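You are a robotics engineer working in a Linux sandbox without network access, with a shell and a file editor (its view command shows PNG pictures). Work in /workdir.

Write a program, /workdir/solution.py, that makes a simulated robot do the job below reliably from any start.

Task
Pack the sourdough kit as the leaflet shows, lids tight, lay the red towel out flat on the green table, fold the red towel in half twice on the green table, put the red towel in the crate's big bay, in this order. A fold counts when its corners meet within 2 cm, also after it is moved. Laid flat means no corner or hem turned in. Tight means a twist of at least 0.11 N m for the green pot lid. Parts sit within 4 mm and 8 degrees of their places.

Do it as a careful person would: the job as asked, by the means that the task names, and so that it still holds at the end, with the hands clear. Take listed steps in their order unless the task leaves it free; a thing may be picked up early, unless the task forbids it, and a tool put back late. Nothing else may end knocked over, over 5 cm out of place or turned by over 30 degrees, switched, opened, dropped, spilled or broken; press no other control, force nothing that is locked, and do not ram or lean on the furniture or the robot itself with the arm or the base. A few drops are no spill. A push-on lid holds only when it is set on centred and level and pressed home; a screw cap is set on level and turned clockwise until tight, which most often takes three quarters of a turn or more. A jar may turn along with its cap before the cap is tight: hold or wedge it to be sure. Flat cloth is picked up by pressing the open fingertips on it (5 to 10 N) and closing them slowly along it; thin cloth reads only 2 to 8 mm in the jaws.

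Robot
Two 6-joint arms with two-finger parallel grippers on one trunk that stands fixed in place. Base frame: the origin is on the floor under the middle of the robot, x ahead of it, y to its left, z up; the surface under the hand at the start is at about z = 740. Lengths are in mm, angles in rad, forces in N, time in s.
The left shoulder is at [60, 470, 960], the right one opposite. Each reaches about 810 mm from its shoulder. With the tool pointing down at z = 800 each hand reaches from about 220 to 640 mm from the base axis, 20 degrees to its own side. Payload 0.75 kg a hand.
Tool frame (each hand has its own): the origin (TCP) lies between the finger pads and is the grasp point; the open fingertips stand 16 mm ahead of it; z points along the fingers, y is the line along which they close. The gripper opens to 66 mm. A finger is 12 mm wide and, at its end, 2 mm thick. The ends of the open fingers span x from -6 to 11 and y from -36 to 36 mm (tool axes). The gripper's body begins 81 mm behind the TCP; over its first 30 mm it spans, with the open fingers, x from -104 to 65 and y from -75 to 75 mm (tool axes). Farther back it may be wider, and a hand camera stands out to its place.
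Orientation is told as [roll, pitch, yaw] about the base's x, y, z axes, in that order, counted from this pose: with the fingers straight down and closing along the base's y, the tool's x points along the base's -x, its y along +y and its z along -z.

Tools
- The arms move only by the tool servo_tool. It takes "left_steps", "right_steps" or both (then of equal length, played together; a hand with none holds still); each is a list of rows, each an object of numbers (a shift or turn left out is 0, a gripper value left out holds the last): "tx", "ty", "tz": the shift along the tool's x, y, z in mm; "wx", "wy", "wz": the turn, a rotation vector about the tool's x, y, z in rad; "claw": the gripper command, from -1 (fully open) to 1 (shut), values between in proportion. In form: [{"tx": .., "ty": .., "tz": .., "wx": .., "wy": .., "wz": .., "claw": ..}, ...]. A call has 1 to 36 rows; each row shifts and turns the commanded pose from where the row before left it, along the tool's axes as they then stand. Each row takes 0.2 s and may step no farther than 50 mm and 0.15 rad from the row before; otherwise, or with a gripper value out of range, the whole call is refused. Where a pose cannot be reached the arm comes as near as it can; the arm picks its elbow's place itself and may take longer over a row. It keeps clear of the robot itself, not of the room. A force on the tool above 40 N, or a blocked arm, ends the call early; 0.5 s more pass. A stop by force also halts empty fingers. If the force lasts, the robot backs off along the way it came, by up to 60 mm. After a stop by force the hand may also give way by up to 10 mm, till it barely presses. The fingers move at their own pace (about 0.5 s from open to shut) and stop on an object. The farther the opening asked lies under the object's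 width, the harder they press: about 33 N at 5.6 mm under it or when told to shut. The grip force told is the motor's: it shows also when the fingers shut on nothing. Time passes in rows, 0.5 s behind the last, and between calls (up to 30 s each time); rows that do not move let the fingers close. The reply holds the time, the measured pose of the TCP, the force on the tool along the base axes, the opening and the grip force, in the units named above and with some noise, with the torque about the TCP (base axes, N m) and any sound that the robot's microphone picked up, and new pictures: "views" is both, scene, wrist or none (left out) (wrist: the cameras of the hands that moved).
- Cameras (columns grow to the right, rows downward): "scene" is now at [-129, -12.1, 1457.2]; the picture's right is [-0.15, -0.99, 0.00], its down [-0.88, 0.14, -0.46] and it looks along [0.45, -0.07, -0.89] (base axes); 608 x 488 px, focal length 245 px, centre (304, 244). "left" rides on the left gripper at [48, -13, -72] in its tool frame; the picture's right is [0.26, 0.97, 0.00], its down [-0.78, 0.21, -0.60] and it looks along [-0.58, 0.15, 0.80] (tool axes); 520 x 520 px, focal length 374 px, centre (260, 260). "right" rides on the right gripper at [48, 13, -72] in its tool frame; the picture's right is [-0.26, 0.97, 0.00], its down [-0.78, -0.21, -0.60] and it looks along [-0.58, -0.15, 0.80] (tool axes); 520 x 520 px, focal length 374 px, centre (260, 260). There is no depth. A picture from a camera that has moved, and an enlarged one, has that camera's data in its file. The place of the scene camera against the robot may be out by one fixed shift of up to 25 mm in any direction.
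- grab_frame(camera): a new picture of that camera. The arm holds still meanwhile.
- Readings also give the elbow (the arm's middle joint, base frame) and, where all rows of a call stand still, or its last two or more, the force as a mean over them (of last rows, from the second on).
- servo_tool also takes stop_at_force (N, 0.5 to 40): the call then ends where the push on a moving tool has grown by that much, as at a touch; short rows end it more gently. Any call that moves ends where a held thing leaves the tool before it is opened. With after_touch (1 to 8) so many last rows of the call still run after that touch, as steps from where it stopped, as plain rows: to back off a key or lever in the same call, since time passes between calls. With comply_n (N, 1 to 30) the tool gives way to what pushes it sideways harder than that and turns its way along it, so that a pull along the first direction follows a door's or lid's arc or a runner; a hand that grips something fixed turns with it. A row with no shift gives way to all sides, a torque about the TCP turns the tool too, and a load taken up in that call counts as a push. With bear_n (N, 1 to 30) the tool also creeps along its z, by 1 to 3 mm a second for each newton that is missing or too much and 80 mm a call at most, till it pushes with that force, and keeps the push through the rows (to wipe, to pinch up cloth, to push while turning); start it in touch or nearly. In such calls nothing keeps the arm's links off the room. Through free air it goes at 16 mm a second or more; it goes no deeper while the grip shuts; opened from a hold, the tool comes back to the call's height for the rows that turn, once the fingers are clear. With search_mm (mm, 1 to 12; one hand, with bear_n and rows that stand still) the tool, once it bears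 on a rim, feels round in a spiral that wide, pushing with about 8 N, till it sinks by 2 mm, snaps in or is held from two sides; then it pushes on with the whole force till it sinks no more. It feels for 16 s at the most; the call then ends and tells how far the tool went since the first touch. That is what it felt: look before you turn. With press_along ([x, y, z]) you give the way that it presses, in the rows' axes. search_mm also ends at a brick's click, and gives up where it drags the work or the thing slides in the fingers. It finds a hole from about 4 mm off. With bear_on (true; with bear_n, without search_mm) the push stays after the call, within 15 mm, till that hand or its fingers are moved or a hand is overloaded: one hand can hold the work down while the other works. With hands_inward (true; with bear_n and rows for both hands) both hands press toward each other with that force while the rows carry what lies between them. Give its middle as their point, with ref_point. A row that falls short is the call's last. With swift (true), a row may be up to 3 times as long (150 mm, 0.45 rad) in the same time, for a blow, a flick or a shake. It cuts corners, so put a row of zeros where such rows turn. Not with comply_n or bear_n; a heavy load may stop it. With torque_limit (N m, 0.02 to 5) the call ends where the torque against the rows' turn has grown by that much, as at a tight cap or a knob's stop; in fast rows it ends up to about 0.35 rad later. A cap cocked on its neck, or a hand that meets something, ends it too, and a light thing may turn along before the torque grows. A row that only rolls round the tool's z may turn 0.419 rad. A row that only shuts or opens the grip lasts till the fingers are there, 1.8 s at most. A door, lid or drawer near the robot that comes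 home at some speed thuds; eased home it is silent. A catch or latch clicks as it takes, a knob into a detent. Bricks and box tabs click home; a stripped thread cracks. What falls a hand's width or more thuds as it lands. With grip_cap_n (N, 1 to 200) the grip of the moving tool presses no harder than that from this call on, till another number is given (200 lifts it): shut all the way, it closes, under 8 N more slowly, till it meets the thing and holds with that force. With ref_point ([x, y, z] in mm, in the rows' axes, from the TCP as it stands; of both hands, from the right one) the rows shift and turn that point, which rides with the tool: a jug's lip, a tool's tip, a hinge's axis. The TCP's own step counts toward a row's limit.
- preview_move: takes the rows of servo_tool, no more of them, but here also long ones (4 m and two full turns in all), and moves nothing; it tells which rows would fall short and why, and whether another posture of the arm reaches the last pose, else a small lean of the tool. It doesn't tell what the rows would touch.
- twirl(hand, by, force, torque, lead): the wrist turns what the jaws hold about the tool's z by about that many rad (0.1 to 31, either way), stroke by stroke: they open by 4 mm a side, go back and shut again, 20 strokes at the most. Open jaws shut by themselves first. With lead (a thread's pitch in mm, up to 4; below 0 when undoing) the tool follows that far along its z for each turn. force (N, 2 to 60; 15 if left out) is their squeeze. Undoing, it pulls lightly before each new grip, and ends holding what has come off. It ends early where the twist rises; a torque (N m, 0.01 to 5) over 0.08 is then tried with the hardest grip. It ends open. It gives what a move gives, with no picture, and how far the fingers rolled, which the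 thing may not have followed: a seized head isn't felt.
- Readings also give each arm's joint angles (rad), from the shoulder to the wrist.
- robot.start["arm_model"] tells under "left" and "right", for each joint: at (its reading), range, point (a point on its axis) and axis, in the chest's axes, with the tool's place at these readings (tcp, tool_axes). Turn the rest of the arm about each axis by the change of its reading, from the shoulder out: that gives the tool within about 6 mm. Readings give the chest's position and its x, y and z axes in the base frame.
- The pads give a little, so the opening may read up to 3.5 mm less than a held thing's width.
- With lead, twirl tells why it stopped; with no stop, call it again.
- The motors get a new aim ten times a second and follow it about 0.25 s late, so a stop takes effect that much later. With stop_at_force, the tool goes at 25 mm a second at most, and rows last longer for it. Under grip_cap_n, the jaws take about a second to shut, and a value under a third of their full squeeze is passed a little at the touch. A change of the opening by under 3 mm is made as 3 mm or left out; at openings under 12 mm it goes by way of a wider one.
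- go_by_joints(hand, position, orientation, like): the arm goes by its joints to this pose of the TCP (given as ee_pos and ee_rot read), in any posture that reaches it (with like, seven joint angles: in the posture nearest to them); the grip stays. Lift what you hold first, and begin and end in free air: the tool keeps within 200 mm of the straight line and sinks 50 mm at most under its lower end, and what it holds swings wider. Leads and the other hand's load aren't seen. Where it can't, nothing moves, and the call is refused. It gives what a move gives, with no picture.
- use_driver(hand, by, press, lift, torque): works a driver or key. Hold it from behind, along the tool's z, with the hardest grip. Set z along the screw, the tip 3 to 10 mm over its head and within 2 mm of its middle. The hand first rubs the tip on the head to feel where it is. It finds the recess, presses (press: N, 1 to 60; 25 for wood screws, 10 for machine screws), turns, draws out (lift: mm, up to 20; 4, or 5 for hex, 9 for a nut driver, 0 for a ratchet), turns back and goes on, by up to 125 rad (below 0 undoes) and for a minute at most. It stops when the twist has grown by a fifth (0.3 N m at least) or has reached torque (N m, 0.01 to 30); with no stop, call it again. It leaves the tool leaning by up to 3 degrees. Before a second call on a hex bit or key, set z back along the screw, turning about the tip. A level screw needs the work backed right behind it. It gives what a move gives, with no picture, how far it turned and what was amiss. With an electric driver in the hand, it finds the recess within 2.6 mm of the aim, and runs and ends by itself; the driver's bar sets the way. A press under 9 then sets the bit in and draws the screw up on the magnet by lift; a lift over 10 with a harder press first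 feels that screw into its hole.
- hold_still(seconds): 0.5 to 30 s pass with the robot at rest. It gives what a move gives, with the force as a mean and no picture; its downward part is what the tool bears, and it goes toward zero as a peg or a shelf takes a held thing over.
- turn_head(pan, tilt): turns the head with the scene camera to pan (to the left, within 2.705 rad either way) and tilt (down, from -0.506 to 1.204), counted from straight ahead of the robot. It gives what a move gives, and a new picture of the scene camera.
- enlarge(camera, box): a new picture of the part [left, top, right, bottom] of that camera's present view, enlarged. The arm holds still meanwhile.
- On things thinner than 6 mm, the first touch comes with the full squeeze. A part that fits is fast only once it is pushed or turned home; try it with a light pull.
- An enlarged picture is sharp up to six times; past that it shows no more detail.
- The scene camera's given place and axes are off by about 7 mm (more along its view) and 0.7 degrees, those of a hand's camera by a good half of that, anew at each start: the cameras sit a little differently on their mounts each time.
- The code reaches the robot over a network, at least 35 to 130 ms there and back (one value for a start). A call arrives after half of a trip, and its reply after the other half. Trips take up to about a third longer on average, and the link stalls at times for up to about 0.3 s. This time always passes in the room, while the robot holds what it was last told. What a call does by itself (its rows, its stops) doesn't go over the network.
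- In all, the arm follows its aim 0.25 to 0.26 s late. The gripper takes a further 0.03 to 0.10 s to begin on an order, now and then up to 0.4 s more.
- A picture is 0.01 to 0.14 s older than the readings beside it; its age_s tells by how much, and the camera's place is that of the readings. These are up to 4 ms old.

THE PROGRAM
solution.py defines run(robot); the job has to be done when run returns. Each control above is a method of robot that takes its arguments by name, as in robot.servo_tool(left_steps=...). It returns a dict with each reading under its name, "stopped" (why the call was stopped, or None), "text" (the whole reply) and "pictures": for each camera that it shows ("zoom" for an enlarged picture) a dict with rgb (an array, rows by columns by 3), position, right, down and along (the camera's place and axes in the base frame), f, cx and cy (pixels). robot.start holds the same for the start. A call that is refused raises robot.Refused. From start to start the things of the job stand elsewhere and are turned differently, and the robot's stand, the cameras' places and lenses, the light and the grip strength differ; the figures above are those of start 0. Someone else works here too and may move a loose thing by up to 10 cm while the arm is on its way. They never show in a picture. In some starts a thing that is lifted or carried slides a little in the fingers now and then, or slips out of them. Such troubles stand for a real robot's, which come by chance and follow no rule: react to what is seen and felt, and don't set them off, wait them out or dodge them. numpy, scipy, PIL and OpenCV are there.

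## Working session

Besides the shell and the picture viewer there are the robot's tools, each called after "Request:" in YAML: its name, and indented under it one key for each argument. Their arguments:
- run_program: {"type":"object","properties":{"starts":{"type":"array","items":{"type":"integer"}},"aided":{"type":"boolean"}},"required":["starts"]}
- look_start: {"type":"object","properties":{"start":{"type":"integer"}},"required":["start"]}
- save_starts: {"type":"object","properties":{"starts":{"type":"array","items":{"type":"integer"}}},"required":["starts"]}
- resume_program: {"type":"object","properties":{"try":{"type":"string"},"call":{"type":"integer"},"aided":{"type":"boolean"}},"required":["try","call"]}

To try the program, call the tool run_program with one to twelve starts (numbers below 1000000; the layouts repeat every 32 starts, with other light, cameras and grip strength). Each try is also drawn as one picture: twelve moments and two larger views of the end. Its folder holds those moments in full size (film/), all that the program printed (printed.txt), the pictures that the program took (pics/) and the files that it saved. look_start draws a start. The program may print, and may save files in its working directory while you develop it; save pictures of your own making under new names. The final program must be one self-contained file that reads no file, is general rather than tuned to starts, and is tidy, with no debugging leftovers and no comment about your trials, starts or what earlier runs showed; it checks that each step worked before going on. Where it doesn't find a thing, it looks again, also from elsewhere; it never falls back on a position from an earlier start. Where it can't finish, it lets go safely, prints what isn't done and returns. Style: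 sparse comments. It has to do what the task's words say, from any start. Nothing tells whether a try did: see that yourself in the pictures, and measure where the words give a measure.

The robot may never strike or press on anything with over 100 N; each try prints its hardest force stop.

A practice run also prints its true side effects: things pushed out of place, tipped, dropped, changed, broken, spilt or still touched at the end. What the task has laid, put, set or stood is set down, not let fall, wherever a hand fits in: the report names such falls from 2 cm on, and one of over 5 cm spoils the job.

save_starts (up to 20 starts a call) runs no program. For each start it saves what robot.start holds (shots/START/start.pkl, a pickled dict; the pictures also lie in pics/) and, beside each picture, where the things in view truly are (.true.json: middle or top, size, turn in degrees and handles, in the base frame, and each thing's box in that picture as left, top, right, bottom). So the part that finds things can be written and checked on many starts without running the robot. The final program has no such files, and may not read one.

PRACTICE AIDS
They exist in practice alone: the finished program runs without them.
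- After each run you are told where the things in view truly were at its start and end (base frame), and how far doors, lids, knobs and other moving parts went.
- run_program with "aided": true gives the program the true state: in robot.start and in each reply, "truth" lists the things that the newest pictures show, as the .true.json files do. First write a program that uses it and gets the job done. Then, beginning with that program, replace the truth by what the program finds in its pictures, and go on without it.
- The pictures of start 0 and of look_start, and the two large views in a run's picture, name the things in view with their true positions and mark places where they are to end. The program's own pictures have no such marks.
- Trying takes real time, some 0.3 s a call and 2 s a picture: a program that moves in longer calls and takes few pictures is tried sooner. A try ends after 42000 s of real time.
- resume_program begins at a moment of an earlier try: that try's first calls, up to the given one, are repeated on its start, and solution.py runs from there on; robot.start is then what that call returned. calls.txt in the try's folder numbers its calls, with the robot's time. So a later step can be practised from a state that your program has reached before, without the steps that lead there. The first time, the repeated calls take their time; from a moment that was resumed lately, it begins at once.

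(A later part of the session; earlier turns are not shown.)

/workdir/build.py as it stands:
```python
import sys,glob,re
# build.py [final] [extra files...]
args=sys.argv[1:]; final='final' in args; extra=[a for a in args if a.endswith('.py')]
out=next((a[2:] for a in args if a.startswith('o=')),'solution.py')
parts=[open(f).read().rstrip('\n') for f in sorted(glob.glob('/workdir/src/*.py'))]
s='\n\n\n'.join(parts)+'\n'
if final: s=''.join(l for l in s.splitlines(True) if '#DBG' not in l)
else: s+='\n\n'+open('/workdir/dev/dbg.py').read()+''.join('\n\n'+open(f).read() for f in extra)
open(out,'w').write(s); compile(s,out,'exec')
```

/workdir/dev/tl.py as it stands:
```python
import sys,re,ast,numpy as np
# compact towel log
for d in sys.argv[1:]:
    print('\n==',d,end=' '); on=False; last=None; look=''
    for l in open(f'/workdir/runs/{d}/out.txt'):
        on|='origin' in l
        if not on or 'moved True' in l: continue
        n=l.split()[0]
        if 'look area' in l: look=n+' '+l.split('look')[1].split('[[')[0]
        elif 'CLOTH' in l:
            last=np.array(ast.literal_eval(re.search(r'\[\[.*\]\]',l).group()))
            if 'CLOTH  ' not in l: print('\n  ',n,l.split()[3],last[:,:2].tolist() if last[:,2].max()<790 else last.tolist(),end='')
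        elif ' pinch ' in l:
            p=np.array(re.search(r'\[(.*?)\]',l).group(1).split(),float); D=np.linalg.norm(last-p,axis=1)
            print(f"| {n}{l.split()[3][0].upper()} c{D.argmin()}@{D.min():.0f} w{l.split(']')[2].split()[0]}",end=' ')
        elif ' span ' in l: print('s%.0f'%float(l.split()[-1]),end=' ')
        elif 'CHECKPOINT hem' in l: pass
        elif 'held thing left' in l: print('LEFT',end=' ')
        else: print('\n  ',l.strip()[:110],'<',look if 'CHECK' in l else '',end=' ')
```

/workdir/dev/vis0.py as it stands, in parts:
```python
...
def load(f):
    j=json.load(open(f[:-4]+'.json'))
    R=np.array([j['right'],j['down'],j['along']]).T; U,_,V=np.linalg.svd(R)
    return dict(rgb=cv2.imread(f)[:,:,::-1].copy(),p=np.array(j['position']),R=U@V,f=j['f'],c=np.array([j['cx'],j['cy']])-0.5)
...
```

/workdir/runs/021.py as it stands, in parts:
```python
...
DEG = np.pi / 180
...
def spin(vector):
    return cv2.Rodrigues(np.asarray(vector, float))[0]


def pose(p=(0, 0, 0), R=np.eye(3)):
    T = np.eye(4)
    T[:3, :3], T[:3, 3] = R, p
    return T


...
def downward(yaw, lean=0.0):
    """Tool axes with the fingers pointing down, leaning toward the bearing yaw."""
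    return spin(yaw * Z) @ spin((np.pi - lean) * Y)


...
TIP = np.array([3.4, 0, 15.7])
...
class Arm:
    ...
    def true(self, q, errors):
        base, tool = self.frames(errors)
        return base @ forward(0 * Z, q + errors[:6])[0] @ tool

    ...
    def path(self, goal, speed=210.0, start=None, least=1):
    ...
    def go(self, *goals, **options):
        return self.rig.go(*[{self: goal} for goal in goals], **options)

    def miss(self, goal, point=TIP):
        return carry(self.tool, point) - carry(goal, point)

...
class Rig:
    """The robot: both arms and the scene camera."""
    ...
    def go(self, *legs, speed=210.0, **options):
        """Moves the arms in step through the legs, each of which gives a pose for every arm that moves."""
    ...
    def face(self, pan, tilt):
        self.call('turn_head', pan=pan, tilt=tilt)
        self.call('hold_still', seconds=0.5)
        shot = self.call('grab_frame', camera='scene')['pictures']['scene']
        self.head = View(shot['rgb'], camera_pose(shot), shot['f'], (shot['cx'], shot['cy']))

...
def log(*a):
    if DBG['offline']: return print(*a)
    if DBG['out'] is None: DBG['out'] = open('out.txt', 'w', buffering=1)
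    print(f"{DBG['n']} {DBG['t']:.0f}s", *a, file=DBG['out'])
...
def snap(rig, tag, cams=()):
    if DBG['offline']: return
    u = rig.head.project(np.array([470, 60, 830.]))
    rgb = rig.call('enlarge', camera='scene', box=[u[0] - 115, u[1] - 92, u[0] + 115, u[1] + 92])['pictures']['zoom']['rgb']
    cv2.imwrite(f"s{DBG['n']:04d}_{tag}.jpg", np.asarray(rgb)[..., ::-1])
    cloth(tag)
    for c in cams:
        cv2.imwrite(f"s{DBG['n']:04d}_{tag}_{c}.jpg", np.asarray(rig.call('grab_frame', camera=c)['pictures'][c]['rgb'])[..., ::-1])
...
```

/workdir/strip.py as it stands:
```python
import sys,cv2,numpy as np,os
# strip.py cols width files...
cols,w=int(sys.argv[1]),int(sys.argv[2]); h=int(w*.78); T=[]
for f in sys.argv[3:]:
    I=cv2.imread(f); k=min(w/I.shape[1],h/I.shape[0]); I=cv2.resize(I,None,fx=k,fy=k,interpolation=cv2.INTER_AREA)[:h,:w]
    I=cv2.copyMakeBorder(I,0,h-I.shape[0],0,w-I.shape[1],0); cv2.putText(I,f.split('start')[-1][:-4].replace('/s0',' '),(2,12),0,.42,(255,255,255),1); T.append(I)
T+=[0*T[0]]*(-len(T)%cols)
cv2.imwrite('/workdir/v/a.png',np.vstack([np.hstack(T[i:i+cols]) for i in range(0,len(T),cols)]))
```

```bash
cd /workdir && python3 dev/tl.py 021_start1 021_start3 021_start10 | cut -c1-260; ls runs/021_start1; python3 - <<'E'
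import json
d=json.load(open('/workdir/start0/pics/000_scene.true.json')) if __import__('os').path.exists('/workdir/start0/pics/000_scene.true.json') else None
import glob
print(glob.glob('/workdir/shots/0/pics/*'))
d=json.load(open(glob.glob('/workdir/shots/0/pics/*scene.true.json')[0]))
for t in (d if isinstance(d,list) else d.get('things',d)):
    print(t)
E
```

```text
== 021_start1 
   94 174s origin [268.   72.3 740. ] [np.int64(45), np.int64(0), np.int64(90)] (0, 0, -8) <  | 101L c3@37 w2.0 | 113R c1@42 w2.3 s435 | 134R c0@41 w2.0 s333 
   144 268s SLANT 45 <  | 150L c2@34 w2.0 | 150R c1@51 w2.0 s322 
   162 304s CHECKPOINT flat < 162  area 1.013 flaw 5.1 [394.  352.8 391.7 351.9]  LEFT | 169L c3@167 w2.0 | 169R c0@173 w2.0 s369 
   175 laidA [[481, -131], [479, -126], [477, 266], [478, 260]]
   177 hung [[490, -130], [480, -126], [481, 266], [496, 259]]
   179 laidB [[482, -130], [478, -126], [478, 266], [479, 259]]
   182 344s CHECKPOINT fold1 < 164  area 1.013 flaw 5.1 [394.  352.7 391.7 351.9]  | 190L c3@201 w2.0 
   194 laidA [[478, 136], [439, 161], [437, 174], [433, 161]]
   196 hung [[460, 155], [405, 143], [424, 178], [414, 198]]
   198 laidB [[474, 127], [388, 106], [427, 168], [441, 156]]
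   201 389s CHECKPOINT fold2 < 184  area 0.493 flaw 4.7 [398.3 170.4 391.7 169.3]  | 209R c1@122 w2.3 
   209 401s stow 6.25481346506524 [ 0. -1. -0.] [ 581.1 -347.6  745. ] <  
   211 carry [[470, 22, 823], [393, -44, 744], [376, 53, 741], [407, 42, 831]]
   214 bay [[628, -225], [495, -190], [577, -121], [603, -218]]
   219 418s   TRUE crate [513.0, -316.0, 758.0] tilt 0 yaw -87.0 est-true [ 0.9 -0.9  0. ] tilt 0.0 yaw -87.1 {} <  
== 021_start3 
   103 215s origin [268.  30. 740.] [np.int64(0), np.int64(90), np.int64(45)] (0, 0, -8) <  | 110R c3@58 w2.5 | 122L c1@37 w2.9 s387 
   142 288s   ! servo_tool {'right hand out of reach, approached as far as the arm can': 'row 5 (row 5: joint 2 a <  | 144R c2@33 w2.9 s299 
   156 316s SLANT 0 <  | 162L c0@50 w2.2 | 162R c3@19 w2.2 s307 
   174 348s CHECKPOINT flat < 174  area 1.019 flaw 6.6 [399.  352.8 388.8 354.2]  | 180L c1@160 w2.5 | 180R c2@169 w2.5 s370 
   186 laidA [[466, 248], [461, 232], [470, -143], [463, -151]]
   188 hung [[489, 240], [498, 222], [481, -150], [480, -148]]
   190 laidB [[467, 246], [462, 231], [473, -145], [464, -152]]
   193 392s CHECKPOINT fold1 < 176  area 1.019 flaw 6.6 [399.  352.8 388.7 354.1]  | 200L c2@193 w3.2 
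   204 laidA [[447, 199], [425, 179], [464, 172], [444, 190]]
   206 hung [[452, 216], [426, 224], [470, 180], [453, 186]]
   208 laidB [[450, 195], [420, 180], [469, 167], [446, 189]]
   211 443s CHECKPOINT fold2 < 195  area 0.495 flaw 7.2 [397.  169.3 393.8 171.9]  
   217 452s   ! servo_tool {'right hand out of reach, approached as far as the arm can': 'row 6 (row 6: joint 2 a <  | 218R c2@196 w3.2 
   218 454s stow 2.058893186476922 [-0.3 -1.   0. ] [ 565.4 -453.8  745. ] <  
   220 carry [[470, 54, 845], [437, 65, 869], [416, -22, 820], [467, 24, 840]]
   223 bay [[671, -303], [632, -297], [618, -370], [662, -334]]
   228 472s   TRUE crate [553.0, -454.0, 758.0] tilt 0 yaw -15.0 est-true [ 1.4 -1.1 -0. ] tilt 0.0 yaw -14.9 {} <  
== 021_start10 
   100 183s origin [268.   64.6 740. ] [np.int64(0), np.int64(90), np.int64(45)] (0, 0, -8) <  | 107L c3@43 w2.2 | 119R c1@37 w2.8 s469 | 143L c2@39 w2.8 s338 
   155 279s SLANT 0 <  | 161L c3@38 w2.5 | 161R c0@28 w2.0 s303 
   172 312s CHECKPOINT flat < 172  area 1.028 flaw 6.4 [396.3 358.6 392.5 353.4]  | 178L c2@174 w2.2 | 178R c1@169 w2.2 s364 
   183 laidA [[468, -130], [472, -122], [473, 262], [467, 269]]
   185 hung [[479, -130], [493, -122], [498, 261], [482, 265]]
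   187 laidB [[469, -130], [473, -122], [473, 263], [467, 269]]
   190 360s CHECKPOINT fold1 < 174  area 1.028 flaw 6.7 [396.4 358.6 392.4 353.4]  | 197L c1@201 w3.2 
   201 laidA [[467, 156], [462, 127], [492, 150], [462, 172]]
   203 hung [[454, 162], [451, 153], [447, 206], [442, 174]]
   205 laidB [[455, 174], [454, 164], [479, 160], [445, 180]]
   208 414s CHECKPOINT fold2 < 192  area 0.503 flaw 6.9 [397.9 176.  392.1 171.5]  | 215R c1@185 w3.2 
   215 426s stow 1.2665394449278722 [ 0.9 -0.4 -0. ] [ 516.9 -368.   745. ] <  
   217 carry [[436, 9, 828], [428, 25, 810], [472, 24, 855], [439, 24, 832]]
   220 bay [[414, -256], [407, -280], [417, -216], [396, -255]]
   225 445s   TRUE crate [531.0, -369.0, 758.0] tilt 0 yaw 65.0 est-true [ 1.7 -1.3  0. ] tilt 0.0 yaw 65.4 {} <  
calls.txt
ck_0094_clear.pkl
ck_0144_hem.pkl
ck_0162_flat.pkl
ck_0182_fold1.pkl
ck_0201_fold2.pkl
d0010_survey.jpg
d0022_left.jpg
d0022_right.jpg
d0077_right.jpg
film
film.png
log.pkl
out.txt
pics
printed.txt
s0096_look.jpg
s0106_look.jpg
s0108_look.jpg
s0125_look.jpg
s0130_look.jpg
s0141_look.jpg
s0146_look.jpg
s0162_look.jpg
s0164_look.jpg
s0175_laidA.jpg
s0177_hung.jpg
s0179_laidB.jpg
s0184_look.jpg
s0194_laidA.jpg
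s0196_hung.jpg
s0198_laidB.jpg
s0203_look.jpg
s0211_carry.jpg
s0214_bay.jpg
s0214_bay_right.jpg
s0219_look.jpg
solution.py
v0096.pkl
v0106.pkl
v0108.pkl
v0125.pkl
v0130.pkl
v0141.pkl
v0146.pkl
v0162.pkl
v0164.pkl
v0184.pkl
v0203.pkl
v0219.pkl
['/workdir/shots/0/pics/000_scene.png', '/workdir/shots/0/pics/000_left.json', '/workdir/shots/0/pics/000_left.png', '/workdir/shots/0/pics/000_scene.json', '/workdir/shots/0/pics/000_scene.true.json', '/workdir/shots/0/pics/000_right.true.json', '/workdir/shots/0/pics/000_right.png', '/workdir/shots/0/pics/000_left.true.json', '/workdir/shots/0/pics/000_right.json']
{'name': 'sourdough kit crate', 'centre': [567.0, -420.0, 758.0], 'size': [252.0, 390.0, 36.0], 'yaw': -146.0, 'tilt': 0, 'foot_top_z': [740.0, 776.0], 'box': [319, 106, 436, 196]}
{'name': 'starter pot', 'centre': [504.0, 285.0, 771.0], 'size': [52.0, 52.0, 62.0], 'yaw': 110.0, 'tilt': 0, 'foot_top_z': [740.0, 802.0], 'box': [178, 166, 199, 189]}
{'name': 'flour pot', 'centre': [333.0, 466.0, 768.0], 'size': [47.0, 47.0, 56.0], 'yaw': -43.0, 'tilt': 0, 'foot_top_z': [740.0, 796.0], 'box': [114, 216, 140, 237]}
{'name': 'seed pot', 'centre': [601.0, 205.0, 765.0], 'size': [42.0, 42.0, 50.0], 'yaw': 9.0, 'tilt': 0, 'foot_top_z': [740.0, 790.0], 'box': [206, 148, 220, 165]}
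{'name': 'salt pot', 'centre': [330.0, 351.0, 762.0], 'size': [37.0, 37.0, 44.0], 'yaw': -121.0, 'tilt': 0, 'foot_top_z': [740.0, 784.0], 'box': [157, 216, 174, 232]}
{'name': 'round flour brush', 'centre': [403.0, 417.0, 768.0], 'size': [38.0, 38.0, 56.0], 'yaw': -93.0, 'tilt': 0, 'foot_top_z': [740.0, 796.0], 'box': [137, 198, 156, 215]}
{'name': 'small bowl scraper', 'centre': [411.0, 307.0, 776.0], 'size': [80.0, 4.0, 60.0], 'yaw': -72.0, 'tilt': 0, 'foot_top_z': [746.0, 806.0], 'box': [163, 189, 194, 208]}
{'name': 'green pot lid', 'centre': [308.0, 278.0, 747.0], 'size': [54.0, 54.0, 15.0], 'yaw': 84.0, 'tilt': 0, 'foot_top_z': [740.0, 755.0], 'box': [181, 220, 200, 237]}
{'name': 'yellow pot lid', 'centre': [496.0, 99.0, 747.0], 'size': [49.0, 49.0, 15.0], 'yaw': 173.0, 'tilt': 0, 'foot_top_z': [740.0, 755.0], 'box': [237, 172, 251, 185]}
{'name': 'purple pot lid', 'centre': [533.0, 443.0, 747.0], 'size': [44.0, 44.0, 15.0], 'yaw': -25.0, 'tilt': 0, 'foot_top_z': [740.0, 755.0], 'box': [139, 175, 154, 187]}
{'name': 'blue pot lid', 'centre': [357.0, 114.0, 747.0], 'size': [39.0, 39.0, 15.0], 'yaw': 46.0, 'tilt': 0, 'foot_top_z': [740.0, 755.0], 'box': [235, 204, 247, 216]}
{'name': 'red towel', 'centre': [414.0, -28.0, 757.0], 'corners': [[525.0, -1.0, 756.0], [348.0, 95.0, 752.0], [273.0, -49.0, 745.0], [531.0, -96.0, 743.0]], 'top_z': 801.0, 'own_corners': [[471.0, 8.0, 741.0], [531.0, -96.0, 743.0], [353.0, -21.0, 748.0], [348.0, 95.0, 752.0]], 'lies_open': 0.26, 'box': [247, 165, 310, 225]}
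{'name': 'green table', 'top': [600.0, -70.0, 740.0], 'size': [1180.0, 680.0], 'yaw': -90.0}
{'name': "crate's big bay", 'top': [601.0, -472.0, 745.0], 'size': [236.0, 250.0], 'yaw': -146.0}
{'name': 'scraper rest', 'centre': [411.0, 307.0, 749.0], 'size': [80.0, 40.0, 18.0], 'yaw': -72.0, 'tilt': 0, 'foot_top_z': [740.0, 758.0], 'box': [172, 196, 197, 214]}
```

```bash
cd /workdir && python3 strip.py 4 400 runs/021_start1/s0162_look.jpg runs/021_start1/s0175_laidA.jpg runs/021_start1/s0177_hung.jpg runs/021_start1/s0184_look.jpg runs/021_start1/s0194_laidA.jpg runs/021_start1/s0196_hung.jpg runs/021_start1/s0203_look.jpg runs/021_start1/s0211_carry.jpg runs/021_start1/s0214_bay.jpg runs/021_start1/s0214_bay_right.jpg runs/021_start1/s0219_look.jpg runs/021_start10/s0210_look.jpg; cat runs/021_start1/printed.txt | head -50
```

```text
(no output)
```

View /workdir/v/a.png

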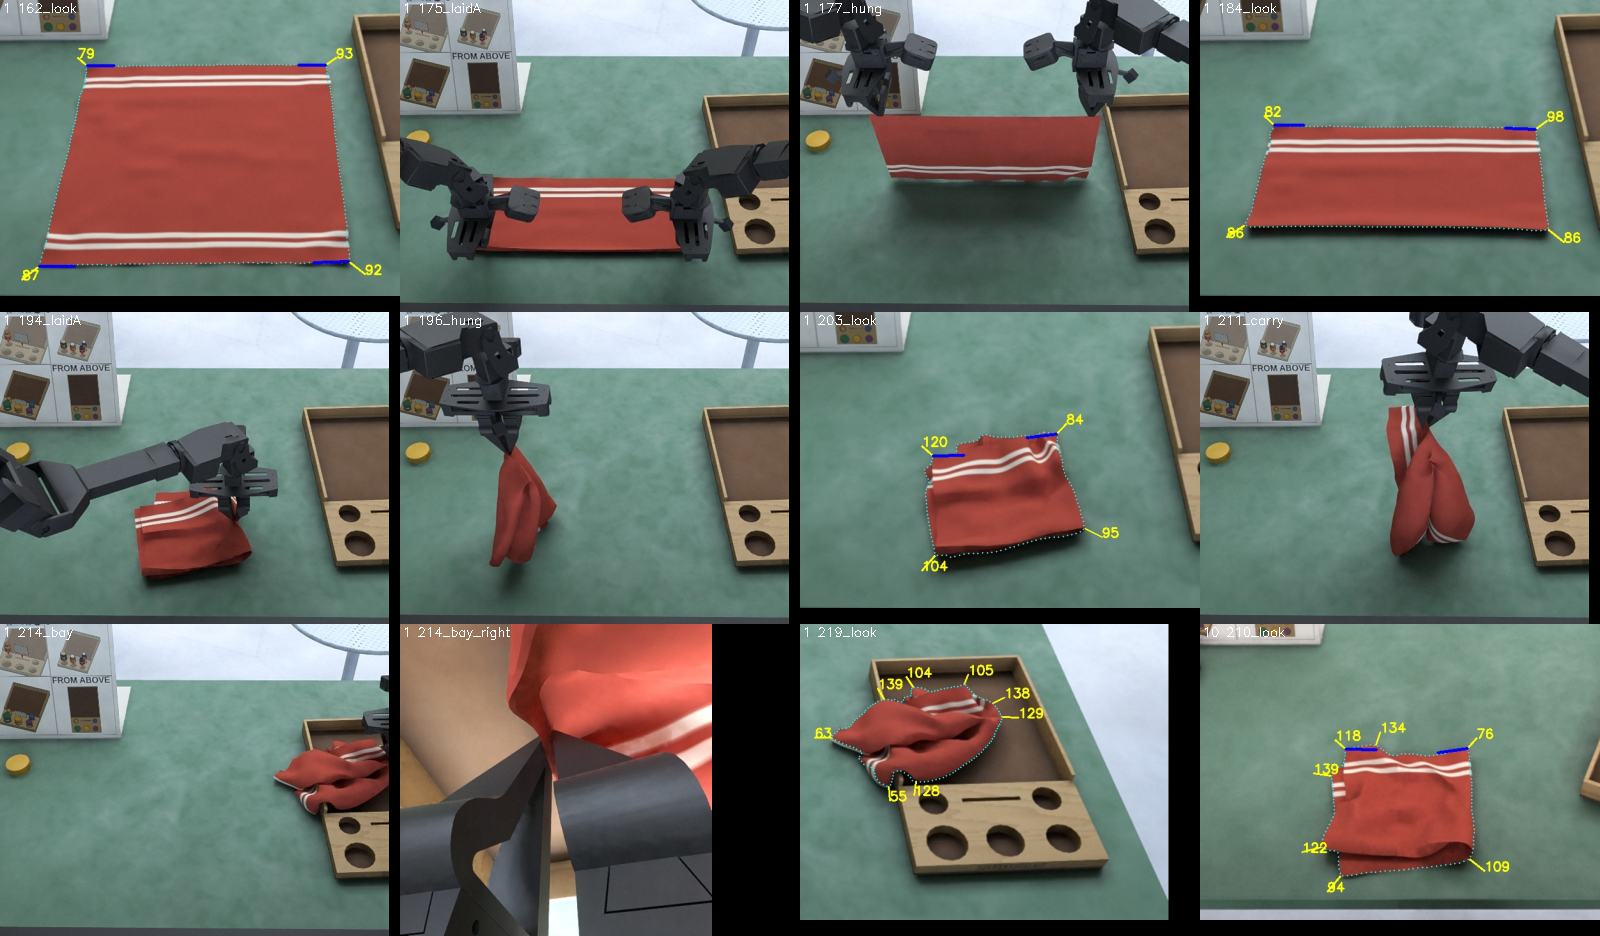

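```bash
cd /workdir && for s in 1 3 5 10; do echo == $s; grep gauge runs/021_start$s/out.txt; awk '/CHECKPOINT hem/{buf=""} {buf=buf"\n"$0} /CHECKPOINT fold1/{print buf; exit}' runs/021_start$s/out.txt | grep -v "moved True" | cut -c1-230; done
```

```text
== 1
10 6s gauge [ 3.2  8.6 -0. ]

144 268s CHECKPOINT hem
146 268s   look area 0.685 flaw 54.2 [477.8 329.7 256.4 220.6] [[293, -96], [621, -61], [607, 194], [454, 353]] [([621, 229], 135), ([591, 267], 109), ([450, 319], 87), ([315, -47], 89), ([631, -114], 75)]
146 268s   CLOTH  [[592, -122, 749], [308, -56, 749], [446, 312, 742], [592, 235, 746]] 0.65 776.0 {}
150 278s pinch left [465.2 283.6 742. ] yaw 25 lean 0 [  9.9 -22.8  11.4] 2.0 50.0
150 278s pinch right [350.4 -29.4 742. ] yaw 115 lean 0 [20.4 11.4  9.3] 2.0 50.0
154 284s span 341.5497422097283 322.0343309105007
162 304s   look area 1.013 flaw 5.1 [394.  352.8 391.7 351.9] [[268, -127], [621, -125], [614, 266], [262, 266]] [([616, 268], 78), ([260, 266], 86), ([269, -125], 92), ([618, -123], 93)]
162 304s   CLOTH  [[616, -132, 741], [264, -133, 747], [256, 259, 741], [605, 258, 751]] 0.99 751.0 {}
162 304s CHECKPOINT flat
164 304s   look area 1.013 flaw 5.1 [394.  352.7 391.7 351.9] [[268, -127], [621, -125], [614, 265], [262, 266]] [([617, 267], 78), ([261, 267], 87), ([270, -126], 91), ([619, -122], 93)]
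164 304s   CLOTH  [[616, -132, 741], [264, -133, 747], [256, 259, 741], [605, 258, 751]] 0.99 751.0 {}
167 313s   ! servo_tool {'stopped': 'stopped in row 5 (left hand): the held thing left the tool; the commanded pose is now the measured one'}
169 315s pinch left [438.7 248.1 742. ] yaw -90 lean 0 [ 1.7 -2.5 18.1] 2.0 50.0
169 315s pinch right [ 444.7 -108.7  742. ] yaw 90 lean 0 [ 2.8  0.2 19.8] 2.0 50.0
172 320s span 384.103045903645 369.3522033787808
175 326s   CLOTH laidA [[481, -131, 742], [479, -126, 741], [477, 266, 741], [478, 260, 753]] 0.49 757.0 {}
177 331s   CLOTH hung [[490, -130, 750], [480, -126, 749], [481, 266, 748], [496, 259, 756]] 0.06 926.0 {}
179 336s   CLOTH laidB [[482, -130, 742], [478, -126, 741], [478, 266, 741], [479, 259, 753]] 0.49 757.0 {}
182 344s CHECKPOINT fold1
== 3
10 6s gauge [  6.1 -17.5   0. ]

156 316s CHECKPOINT hem
158 316s   look area 0.727 flaw 19.8 [418.1 258.9 327.4 283.4] [[411, -213], [654, -124], [607, 199], [324, 195]] [([653, -106], 135), ([629, 147], 138), ([603, 186], 130), ([328, 176], 89), ([404, -198], 83), ([635, -133], 136)]
158 316s   CLOTH  [[321, 193, 743], [579, 161, 744], [587, -92, 769], [399, -183, 741]] 0.68 772.0 {}
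162 325s pinch left [344.7 149.  742. ] yaw 11 lean 0 [  5.9 -23.2  10.1] 2.2 50.0
162 325s pinch right [ 408.7 -167.   742. ] yaw 11 lean 0 [-4.6 24.6  8.9] 2.2 50.0
166 331s span 317.45756790467476 306.70512823051394
174 348s   look area 1.019 flaw 6.6 [399.  352.8 388.8 354.2] [[262, -168], [615, -167], [625, 221], [271, 230]] [([622, 217], 92), ([268, 231], 83), ([261, -164], 91), ([615, -165], 94)]
174 348s   CLOTH  [[263, 248, 741], [606, 229, 750], [608, -148, 741], [256, -148, 741]] 0.98 750.0 {}
174 348s CHECKPOINT flat
176 348s   look area 1.019 flaw 6.6 [399.  352.8 388.7 354.1] [[262, -168], [615, -167], [625, 221], [271, 230]] [([622, 217], 92), ([268, 231], 83), ([261, -164], 91), ([615, -164], 94)]
176 348s   CLOTH  [[263, 248, 741], [606, 229, 750], [608, -148, 741], [256, -148, 741]] 0.98 750.0 {}
180 364s pinch left [447.8 207.8 742. ] yaw -91 lean 0 [-0.8  0.6 10.4] 2.5 50.0
180 364s pinch right [ 439.5 -150.   742. ] yaw 89 lean 0 [-2.  -0.4  6.3] 2.5 50.0
183 368s span 388.88097045828465 369.87307753563783
186 375s   CLOTH laidA [[466, 248, 741], [461, 232, 752], [470, -143, 741], [463, -151, 741]] 0.46 773.0 {}
188 379s   CLOTH hung [[489, 240, 758], [498, 222, 772], [481, -150, 764], [480, -148, 762]] 0.06 938.0 {}
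190 385s   CLOTH laidB [[467, 246, 741], [462, 231, 752], [473, -145, 742], [464, -152, 741]] 0.48 772.0 {}
193 392s CHECKPOINT fold1
== 5
10 6s gauge [-12.6   5.2  -0. ]

275 532s CHECKPOINT hem
277 532s   look area 0.858 flaw 21.2 [389.3 306.4 389.5 299.5] [[318, -130], [623, -158], [646, 230], [347, 257]] [([617, 240], 113), ([355, 259], 93), ([325, -127], 90), ([623, -157], 90)]
277 532s   CLOTH  [[600, -153, 746], [336, -132, 748], [364, 252, 747], [586, 189, 746]] 0.82 768.0 {}
281 541s pinch left [384.5 243.3 742. ] yaw -94 lean 0 [22.  -3.8 10.9] 2.6 50.0
281 541s pinch right [ 356.4 -115.5  742. ] yaw 86 lean 0 [23.7  1.4 12.6] 2.6 50.0
283 546s span 366.4584555570438 355.71325665369966
291 564s   look area 1.011 flaw 6.7 [392.6 346.6 393.7 355.8] [[269, -169], [616, -175], [619, 217], [263, 223]] [([625, 217], 75), ([263, 224], 87), ([268, -166], 88), ([611, -172], 89)]
291 564s   CLOTH  [[625, -177, 741], [280, -171, 748], [276, 219, 741], [621, 208, 759]] 0.99 759.0 {}
291 564s CHECKPOINT flat
293 564s   look area 1.011 flaw 6.7 [392.6 346.6 393.6 355.8] [[269, -169], [616, -175], [619, 217], [263, 223]] [([625, 217], 75), ([263, 224], 87), ([268, -166], 88), ([611, -172], 89)]
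293 564s   CLOTH  [[625, -177, 741], [280, -171, 748], [276, 219, 741], [621, 208, 759]] 0.99 759.0 {}
297 580s pinch left [441.9 202.6 742. ] yaw -91 lean 0 [-2.   1.2  9.3] 2.3 50.0
297 580s pinch right [ 443.  -154.5  742. ] yaw 89 lean 0 [-2.1 -2.4  9.6] 2.3 50.0
299 583s span 374.7941700808635 365.0384344849842
302 590s   CLOTH laidA [[492, -168, 741], [467, -174, 741], [479, 222, 741], [481, 217, 760]] 0.48 770.0 {}
304 594s   CLOTH hung [[512, -172, 767], [483, -173, 778], [495, 217, 758], [522, 205, 768]] 0.08 935.0 {}
306 600s   CLOTH laidB [[491, -171, 741], [468, -175, 741], [481, 221, 741], [482, 216, 760]] 0.48 767.0 {}
309 607s CHECKPOINT fold1
== 10
10 6s gauge [ 1.9 -5.7 -0. ]

155 279s CHECKPOINT hem
157 279s   look area 0.886 flaw 12.9 [389.6 319.3 391.2 299.6] [[292, -118], [611, -133], [597, 257], [298, 270]] [([613, 257], 83), ([301, 271], 90), ([292, -119], 87), ([605, -131], 106)]
157 279s   CLOTH  [[289, -114, 743], [571, -115, 746], [579, 259, 743], [298, 277, 741]] 0.87 760.0 {}
161 289s pinch left [310.6 241.5 742. ] yaw -1 lean 0 [ -2.  -24.7  11. ] 2.5 50.0
161 289s pinch right [303.5 -90.2 742. ] yaw -1 lean 0 [-0.2 23.8  7.3] 2.0 50.0
164 294s span 311.24278526735213 303.1148914023895
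172 312s   look area 1.028 flaw 6.4 [396.3 358.6 392.5 353.4] [[268, -134], [626, -133], [622, 258], [268, 262]] [([619, 256], 96), ([270, 263], 85), ([265, -134], 86), ([622, -130], 101)]
172 312s   CLOTH  [[264, -130, 741], [616, -122, 746], [618, 262, 741], [266, 267, 746]] 1.0 757.0 {}
172 312s CHECKPOINT flat
174 312s   look area 1.028 flaw 6.7 [396.4 358.6 392.4 353.4] [[268, -134], [626, -133], [622, 258], [268, 262]] [([620, 254], 97), ([270, 263], 85), ([266, -135], 86), ([622, -129], 100)]
174 312s   CLOTH  [[264, -130, 741], [616, -122, 746], [618, 262, 741], [266, 267, 746]] 1.0 757.0 {}
178 327s pinch left [445.5 242.6 742. ] yaw -90 lean 0 [-0.9 -0.3 11.6] 2.2 50.0
178 327s pinch right [ 447.3 -115.8  742. ] yaw 90 lean 0 [-1.3 -0.2  8.9] 2.2 50.0
180 331s span 372.3100681071787 363.95431544139024
183 337s   CLOTH laidA [[468, -130, 741], [472, -122, 749], [473, 262, 742], [467, 269, 741]] 0.47 770.0 {}
185 342s   CLOTH hung [[479, -130, 757], [493, -122, 763], [498, 261, 760], [482, 265, 755]] 0.07 935.0 {}
187 347s   CLOTH laidB [[469, -130, 741], [473, -122, 748], [473, 263, 742], [467, 269, 742]] 0.47 771.0 {}
190 360s CHECKPOINT fold1
```

```bash
cd /workdir && cat > dev/vv.py <<'E'
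import sys,pickle,cv2,numpy as np
# vv.py cols files... : crops of saved looks with the true corners
T=[]
for f in sys.argv[2:]:
    png,C,fl,c,t,g=pickle.load(open(f,'rb')); I=cv2.imdecode(png,1)[...,::-1].copy()
    P=np.array(t['own_corners'])+g; d=(P-C[:3,3])@C[:3,:3]; u=d[:,:2]/d[:,2:]*fl+c-.5
    red=(I[...,2]>1.6*I[...,1].astype(float)+10); ys,xs=np.nonzero(cv2.morphologyEx(np.uint8(red),cv2.MORPH_OPEN,np.ones((9,9))))
    x0,x1,y0,y1=max(xs.min()-25,0),xs.max()+25,max(ys.min()-25,0),ys.max()+25
    k=min(780/(x1-x0),560/(y1-y0)); J=cv2.resize(I[y0:y1,x0:x1],None,fx=k,fy=k,interpolation=cv2.INTER_CUBIC)[:560,:780]
    for i,p in enumerate(u): q=tuple(map(int,(p-(x0,y0)+.5)*k)); cv2.circle(J,q,3,(0,255,255),1); cv2.putText(J,str(i),(q[0]+5,q[1]),0,.5,(0,255,255),1)
    J=cv2.copyMakeBorder(J,0,560-J.shape[0],0,780-J.shape[1],0); cv2.putText(J,f[5:],(2,14),0,.5,(255,255,255),1); T.append(J)
n=int(sys.argv[1]); T+=[0*T[0]]*(-len(T)%n); M=np.vstack([np.hstack(T[i:i+n]) for i in range(0,len(T),n)])
k=min(1,1600/M.shape[1]); cv2.imwrite('/workdir/v/a.png',cv2.resize(M,None,fx=k,fy=k,interpolation=cv2.INTER_AREA))
E
python3 dev/vv.py 2 runs/021_start3/v0174.pkl runs/021_start3/v0195.pkl runs/021_start5/v0291.pkl runs/021_start5/v0311.pkl
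```

```text
(no output)
```

View /workdir/v/a.png

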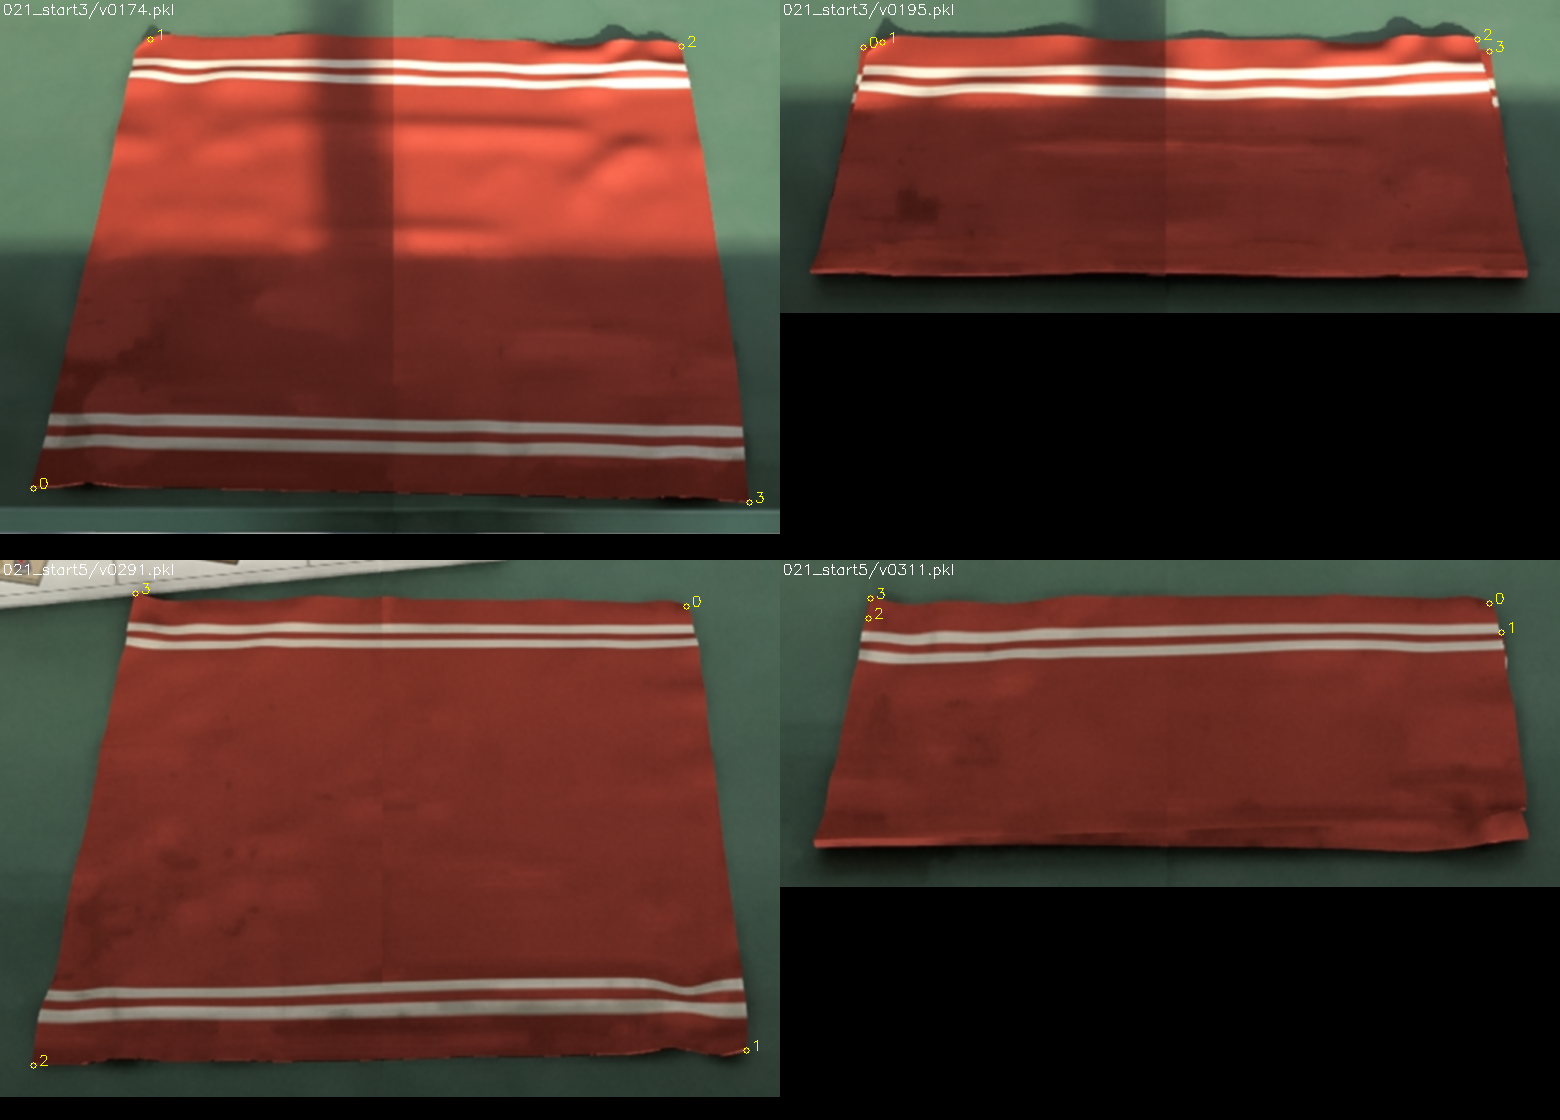

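```bash
cd /workdir && cat > dev/x7.py <<'E'
def run(robot):
    rig = Rig(robot); rig.face(0, 0.85)
    def P(arm, span, lean, flip=False, z=950):
        yaw = -arm.sign * np.pi / 2
        R = downward(yaw + np.pi, -lean * DEG) if flip else downward(yaw, lean * DEG)
        return pose(np.array([330, arm.sign * span / 2, z]) - R @ TIP, R)
    rig.go({a: P(a, 330, 25) for a in rig.arms}, rest=2)
    for ll, lr in ((0, 0), (10, 10), (20, 20), (25, 25), (0, 36), (10, 36), (0, 45)):
        rig.go({rig.left: P(rig.left, 330, ll), rig.right: P(rig.right, 330, lr)}, rest=1)
        rows = {}
        for a in rig.arms:
            d = a.command[:3, :3].T @ (-a.sign * 4 * Y)
            rows[a.side + '_steps'] = [dict(tx=float(d[0]), ty=float(d[1]), tz=float(d[2]))] * 36
        r = robot.preview_move(**rows); log(ll, lr, r['text'][:600])
        if ll == lr and ll in (0, 25): snap(rig, 'h%d' % ll)
    rig.go({a: P(a, 150, 27) for a in rig.arms}, rest=2, speed=80); snap(rig, 'close', ['left']); log([a.miss(P(a, 150, 27)) for a in rig.arms])
    R = spin(-0.9 * Y)
    rig.go({a: pose((330, 0, 950), R) @ pose((-330, 0, -950)) @ P(a, 150, 27) for a in rig.arms}, rest=2, speed=80); snap(rig, 'side')
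E
python3 build.py dev/x7.py
```

```text
(no output)
```

Request:
run_program:
  starts: [1]
  aided: true

```text
start 1: the program ran to its end; ended at 25 s after 25 calls; force stops 0; side effects: none; picture: runs/022_start1/film.png
truly, at the start (base frame, mm): sourdough kit crate middle [490.0, -236.0, 758.0], turned -83.0 degrees; starter pot middle [565.0, 334.0, 771.0], turned 120.0 degrees; flour pot middle [285.0, 454.0, 768.0], turned 164.0 degrees; seed pot middle [365.0, 254.0, 765.0], turned -178.0 degrees; salt pot middle [483.0, 188.0, 762.0], turned 87.0 degrees; round flour brush middle [568.0, 572.0, 768.0], turned -79.0 degrees; small bowl scraper middle [391.0, 368.0, 776.0], turned -114.0 degrees; green pot lid middle [267.0, 318.0, 747.0], turned -103.0 degrees; yellow pot lid middle [583.0, 444.0, 747.0], turned 42.0 degrees; purple pot lid middle [459.0, 266.0, 747.0], turned 72.0 degrees; blue pot lid middle [424.0, 461.0, 747.0], turned -175.0 degrees; red towel middle [380.0, 82.0, 759.0], its own corners [[431.0, 131.0, 741.0], [500.0, 34.0, 741.0], [301.0, 73.0, 741.0], [285.0, 195.0, 751.0]], 27% lying open; green table top [550.0, 80.0, 740.0], turned -90.0 degrees; crate's big bay top [551.0, -229.0, 745.0], turned -83.0 degrees; scraper rest middle [391.0, 368.0, 749.0], turned -114.0 degrees; sourdough kit leaflet middle [765.0, 449.0, 873.0], turned -89.0 degrees
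truly, at the end (base frame, mm): sourdough kit crate middle [490.0, -236.0, 758.0], turned -83.0 degrees; starter pot middle [565.0, 334.0, 771.0], turned 120.0 degrees; flour pot middle [285.0, 454.0, 768.0], turned 164.0 degrees; seed pot middle [365.0, 254.0, 765.0], turned -178.0 degrees; salt pot middle [483.0, 188.0, 762.0], turned 87.0 degrees; round flour brush middle [568.0, 572.0, 768.0], turned -79.0 degrees; small bowl scraper middle [391.0, 368.0, 776.0], turned -114.0 degrees; green pot lid middle [267.0, 318.0, 747.0], turned -103.0 degrees; yellow pot lid middle [583.0, 444.0, 747.0], turned 42.0 degrees; purple pot lid middle [459.0, 266.0, 747.0], turned 72.0 degrees; blue pot lid middle [424.0, 461.0, 747.0], turned -175.0 degrees; red towel middle [380.0, 82.0, 759.0], its own corners [[431.0, 131.0, 741.0], [500.0, 34.0, 741.0], [301.0, 73.0, 741.0], [285.0, 195.0, 751.0]], 27% lying open; green table top [550.0, 80.0, 740.0], turned -90.0 degrees; scraper rest middle [391.0, 368.0, 749.0], turned -114.0 degrees
```

```bash
cd /workdir && cat runs/022_start1/out.txt | cut -c1-500; python3 strip.py 3 530 runs/022_start1/s*.jpg
```

```text
5 9s 0 0 right hand would fall short: row 24 (row 24: the arm would meet the other arm; short by 4.0 mm and 0.0 rad; another posture of the arm reaches the last pose)
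6 9s   CLOTH h0 [[431, 131, 741], [500, 34, 741], [301, 73, 741], [285, 195, 751]] 0.27 798.0 {}
7 10s 10 10 right hand would fall short: row 29 (row 29: the arm would meet the other arm; short by 4.0 mm and 0.0 rad; another posture of the arm reaches the last pose)
8 12s 20 20 left hand would fall short: row 36 (row 36: the arm would meet the other arm; short by 4.0 mm and 0.0 rad; another posture of the arm reaches the last pose)
9 13s 25 25 every row is in reach
10 13s   CLOTH h25 [[431, 131, 741], [500, 34, 741], [301, 73, 741], [285, 195, 751]] 0.27 798.0 {}
11 15s 0 36 every row is in reach
12 17s 10 36 every row is in reach
13 19s 0 45 left hand would fall short: row 36 (row 36: the arm would meet the other arm; short by 3.0 mm and 0.0 rad; another posture of the arm reaches the last pose)
15 21s   CLOTH close [[431, 131, 741], [500, 34, 741], [301, 73, 741], [285, 195, 751]] 0.27 798.0 {}
16 21s [array([-0.2,  0.8, -0.5]), array([-1.5, -1.6,  0.1])]
18 25s   CLOTH side [[431, 131, 741], [500, 34, 741], [301, 73, 741], [285, 195, 751]] 0.27 798.0 {}
```

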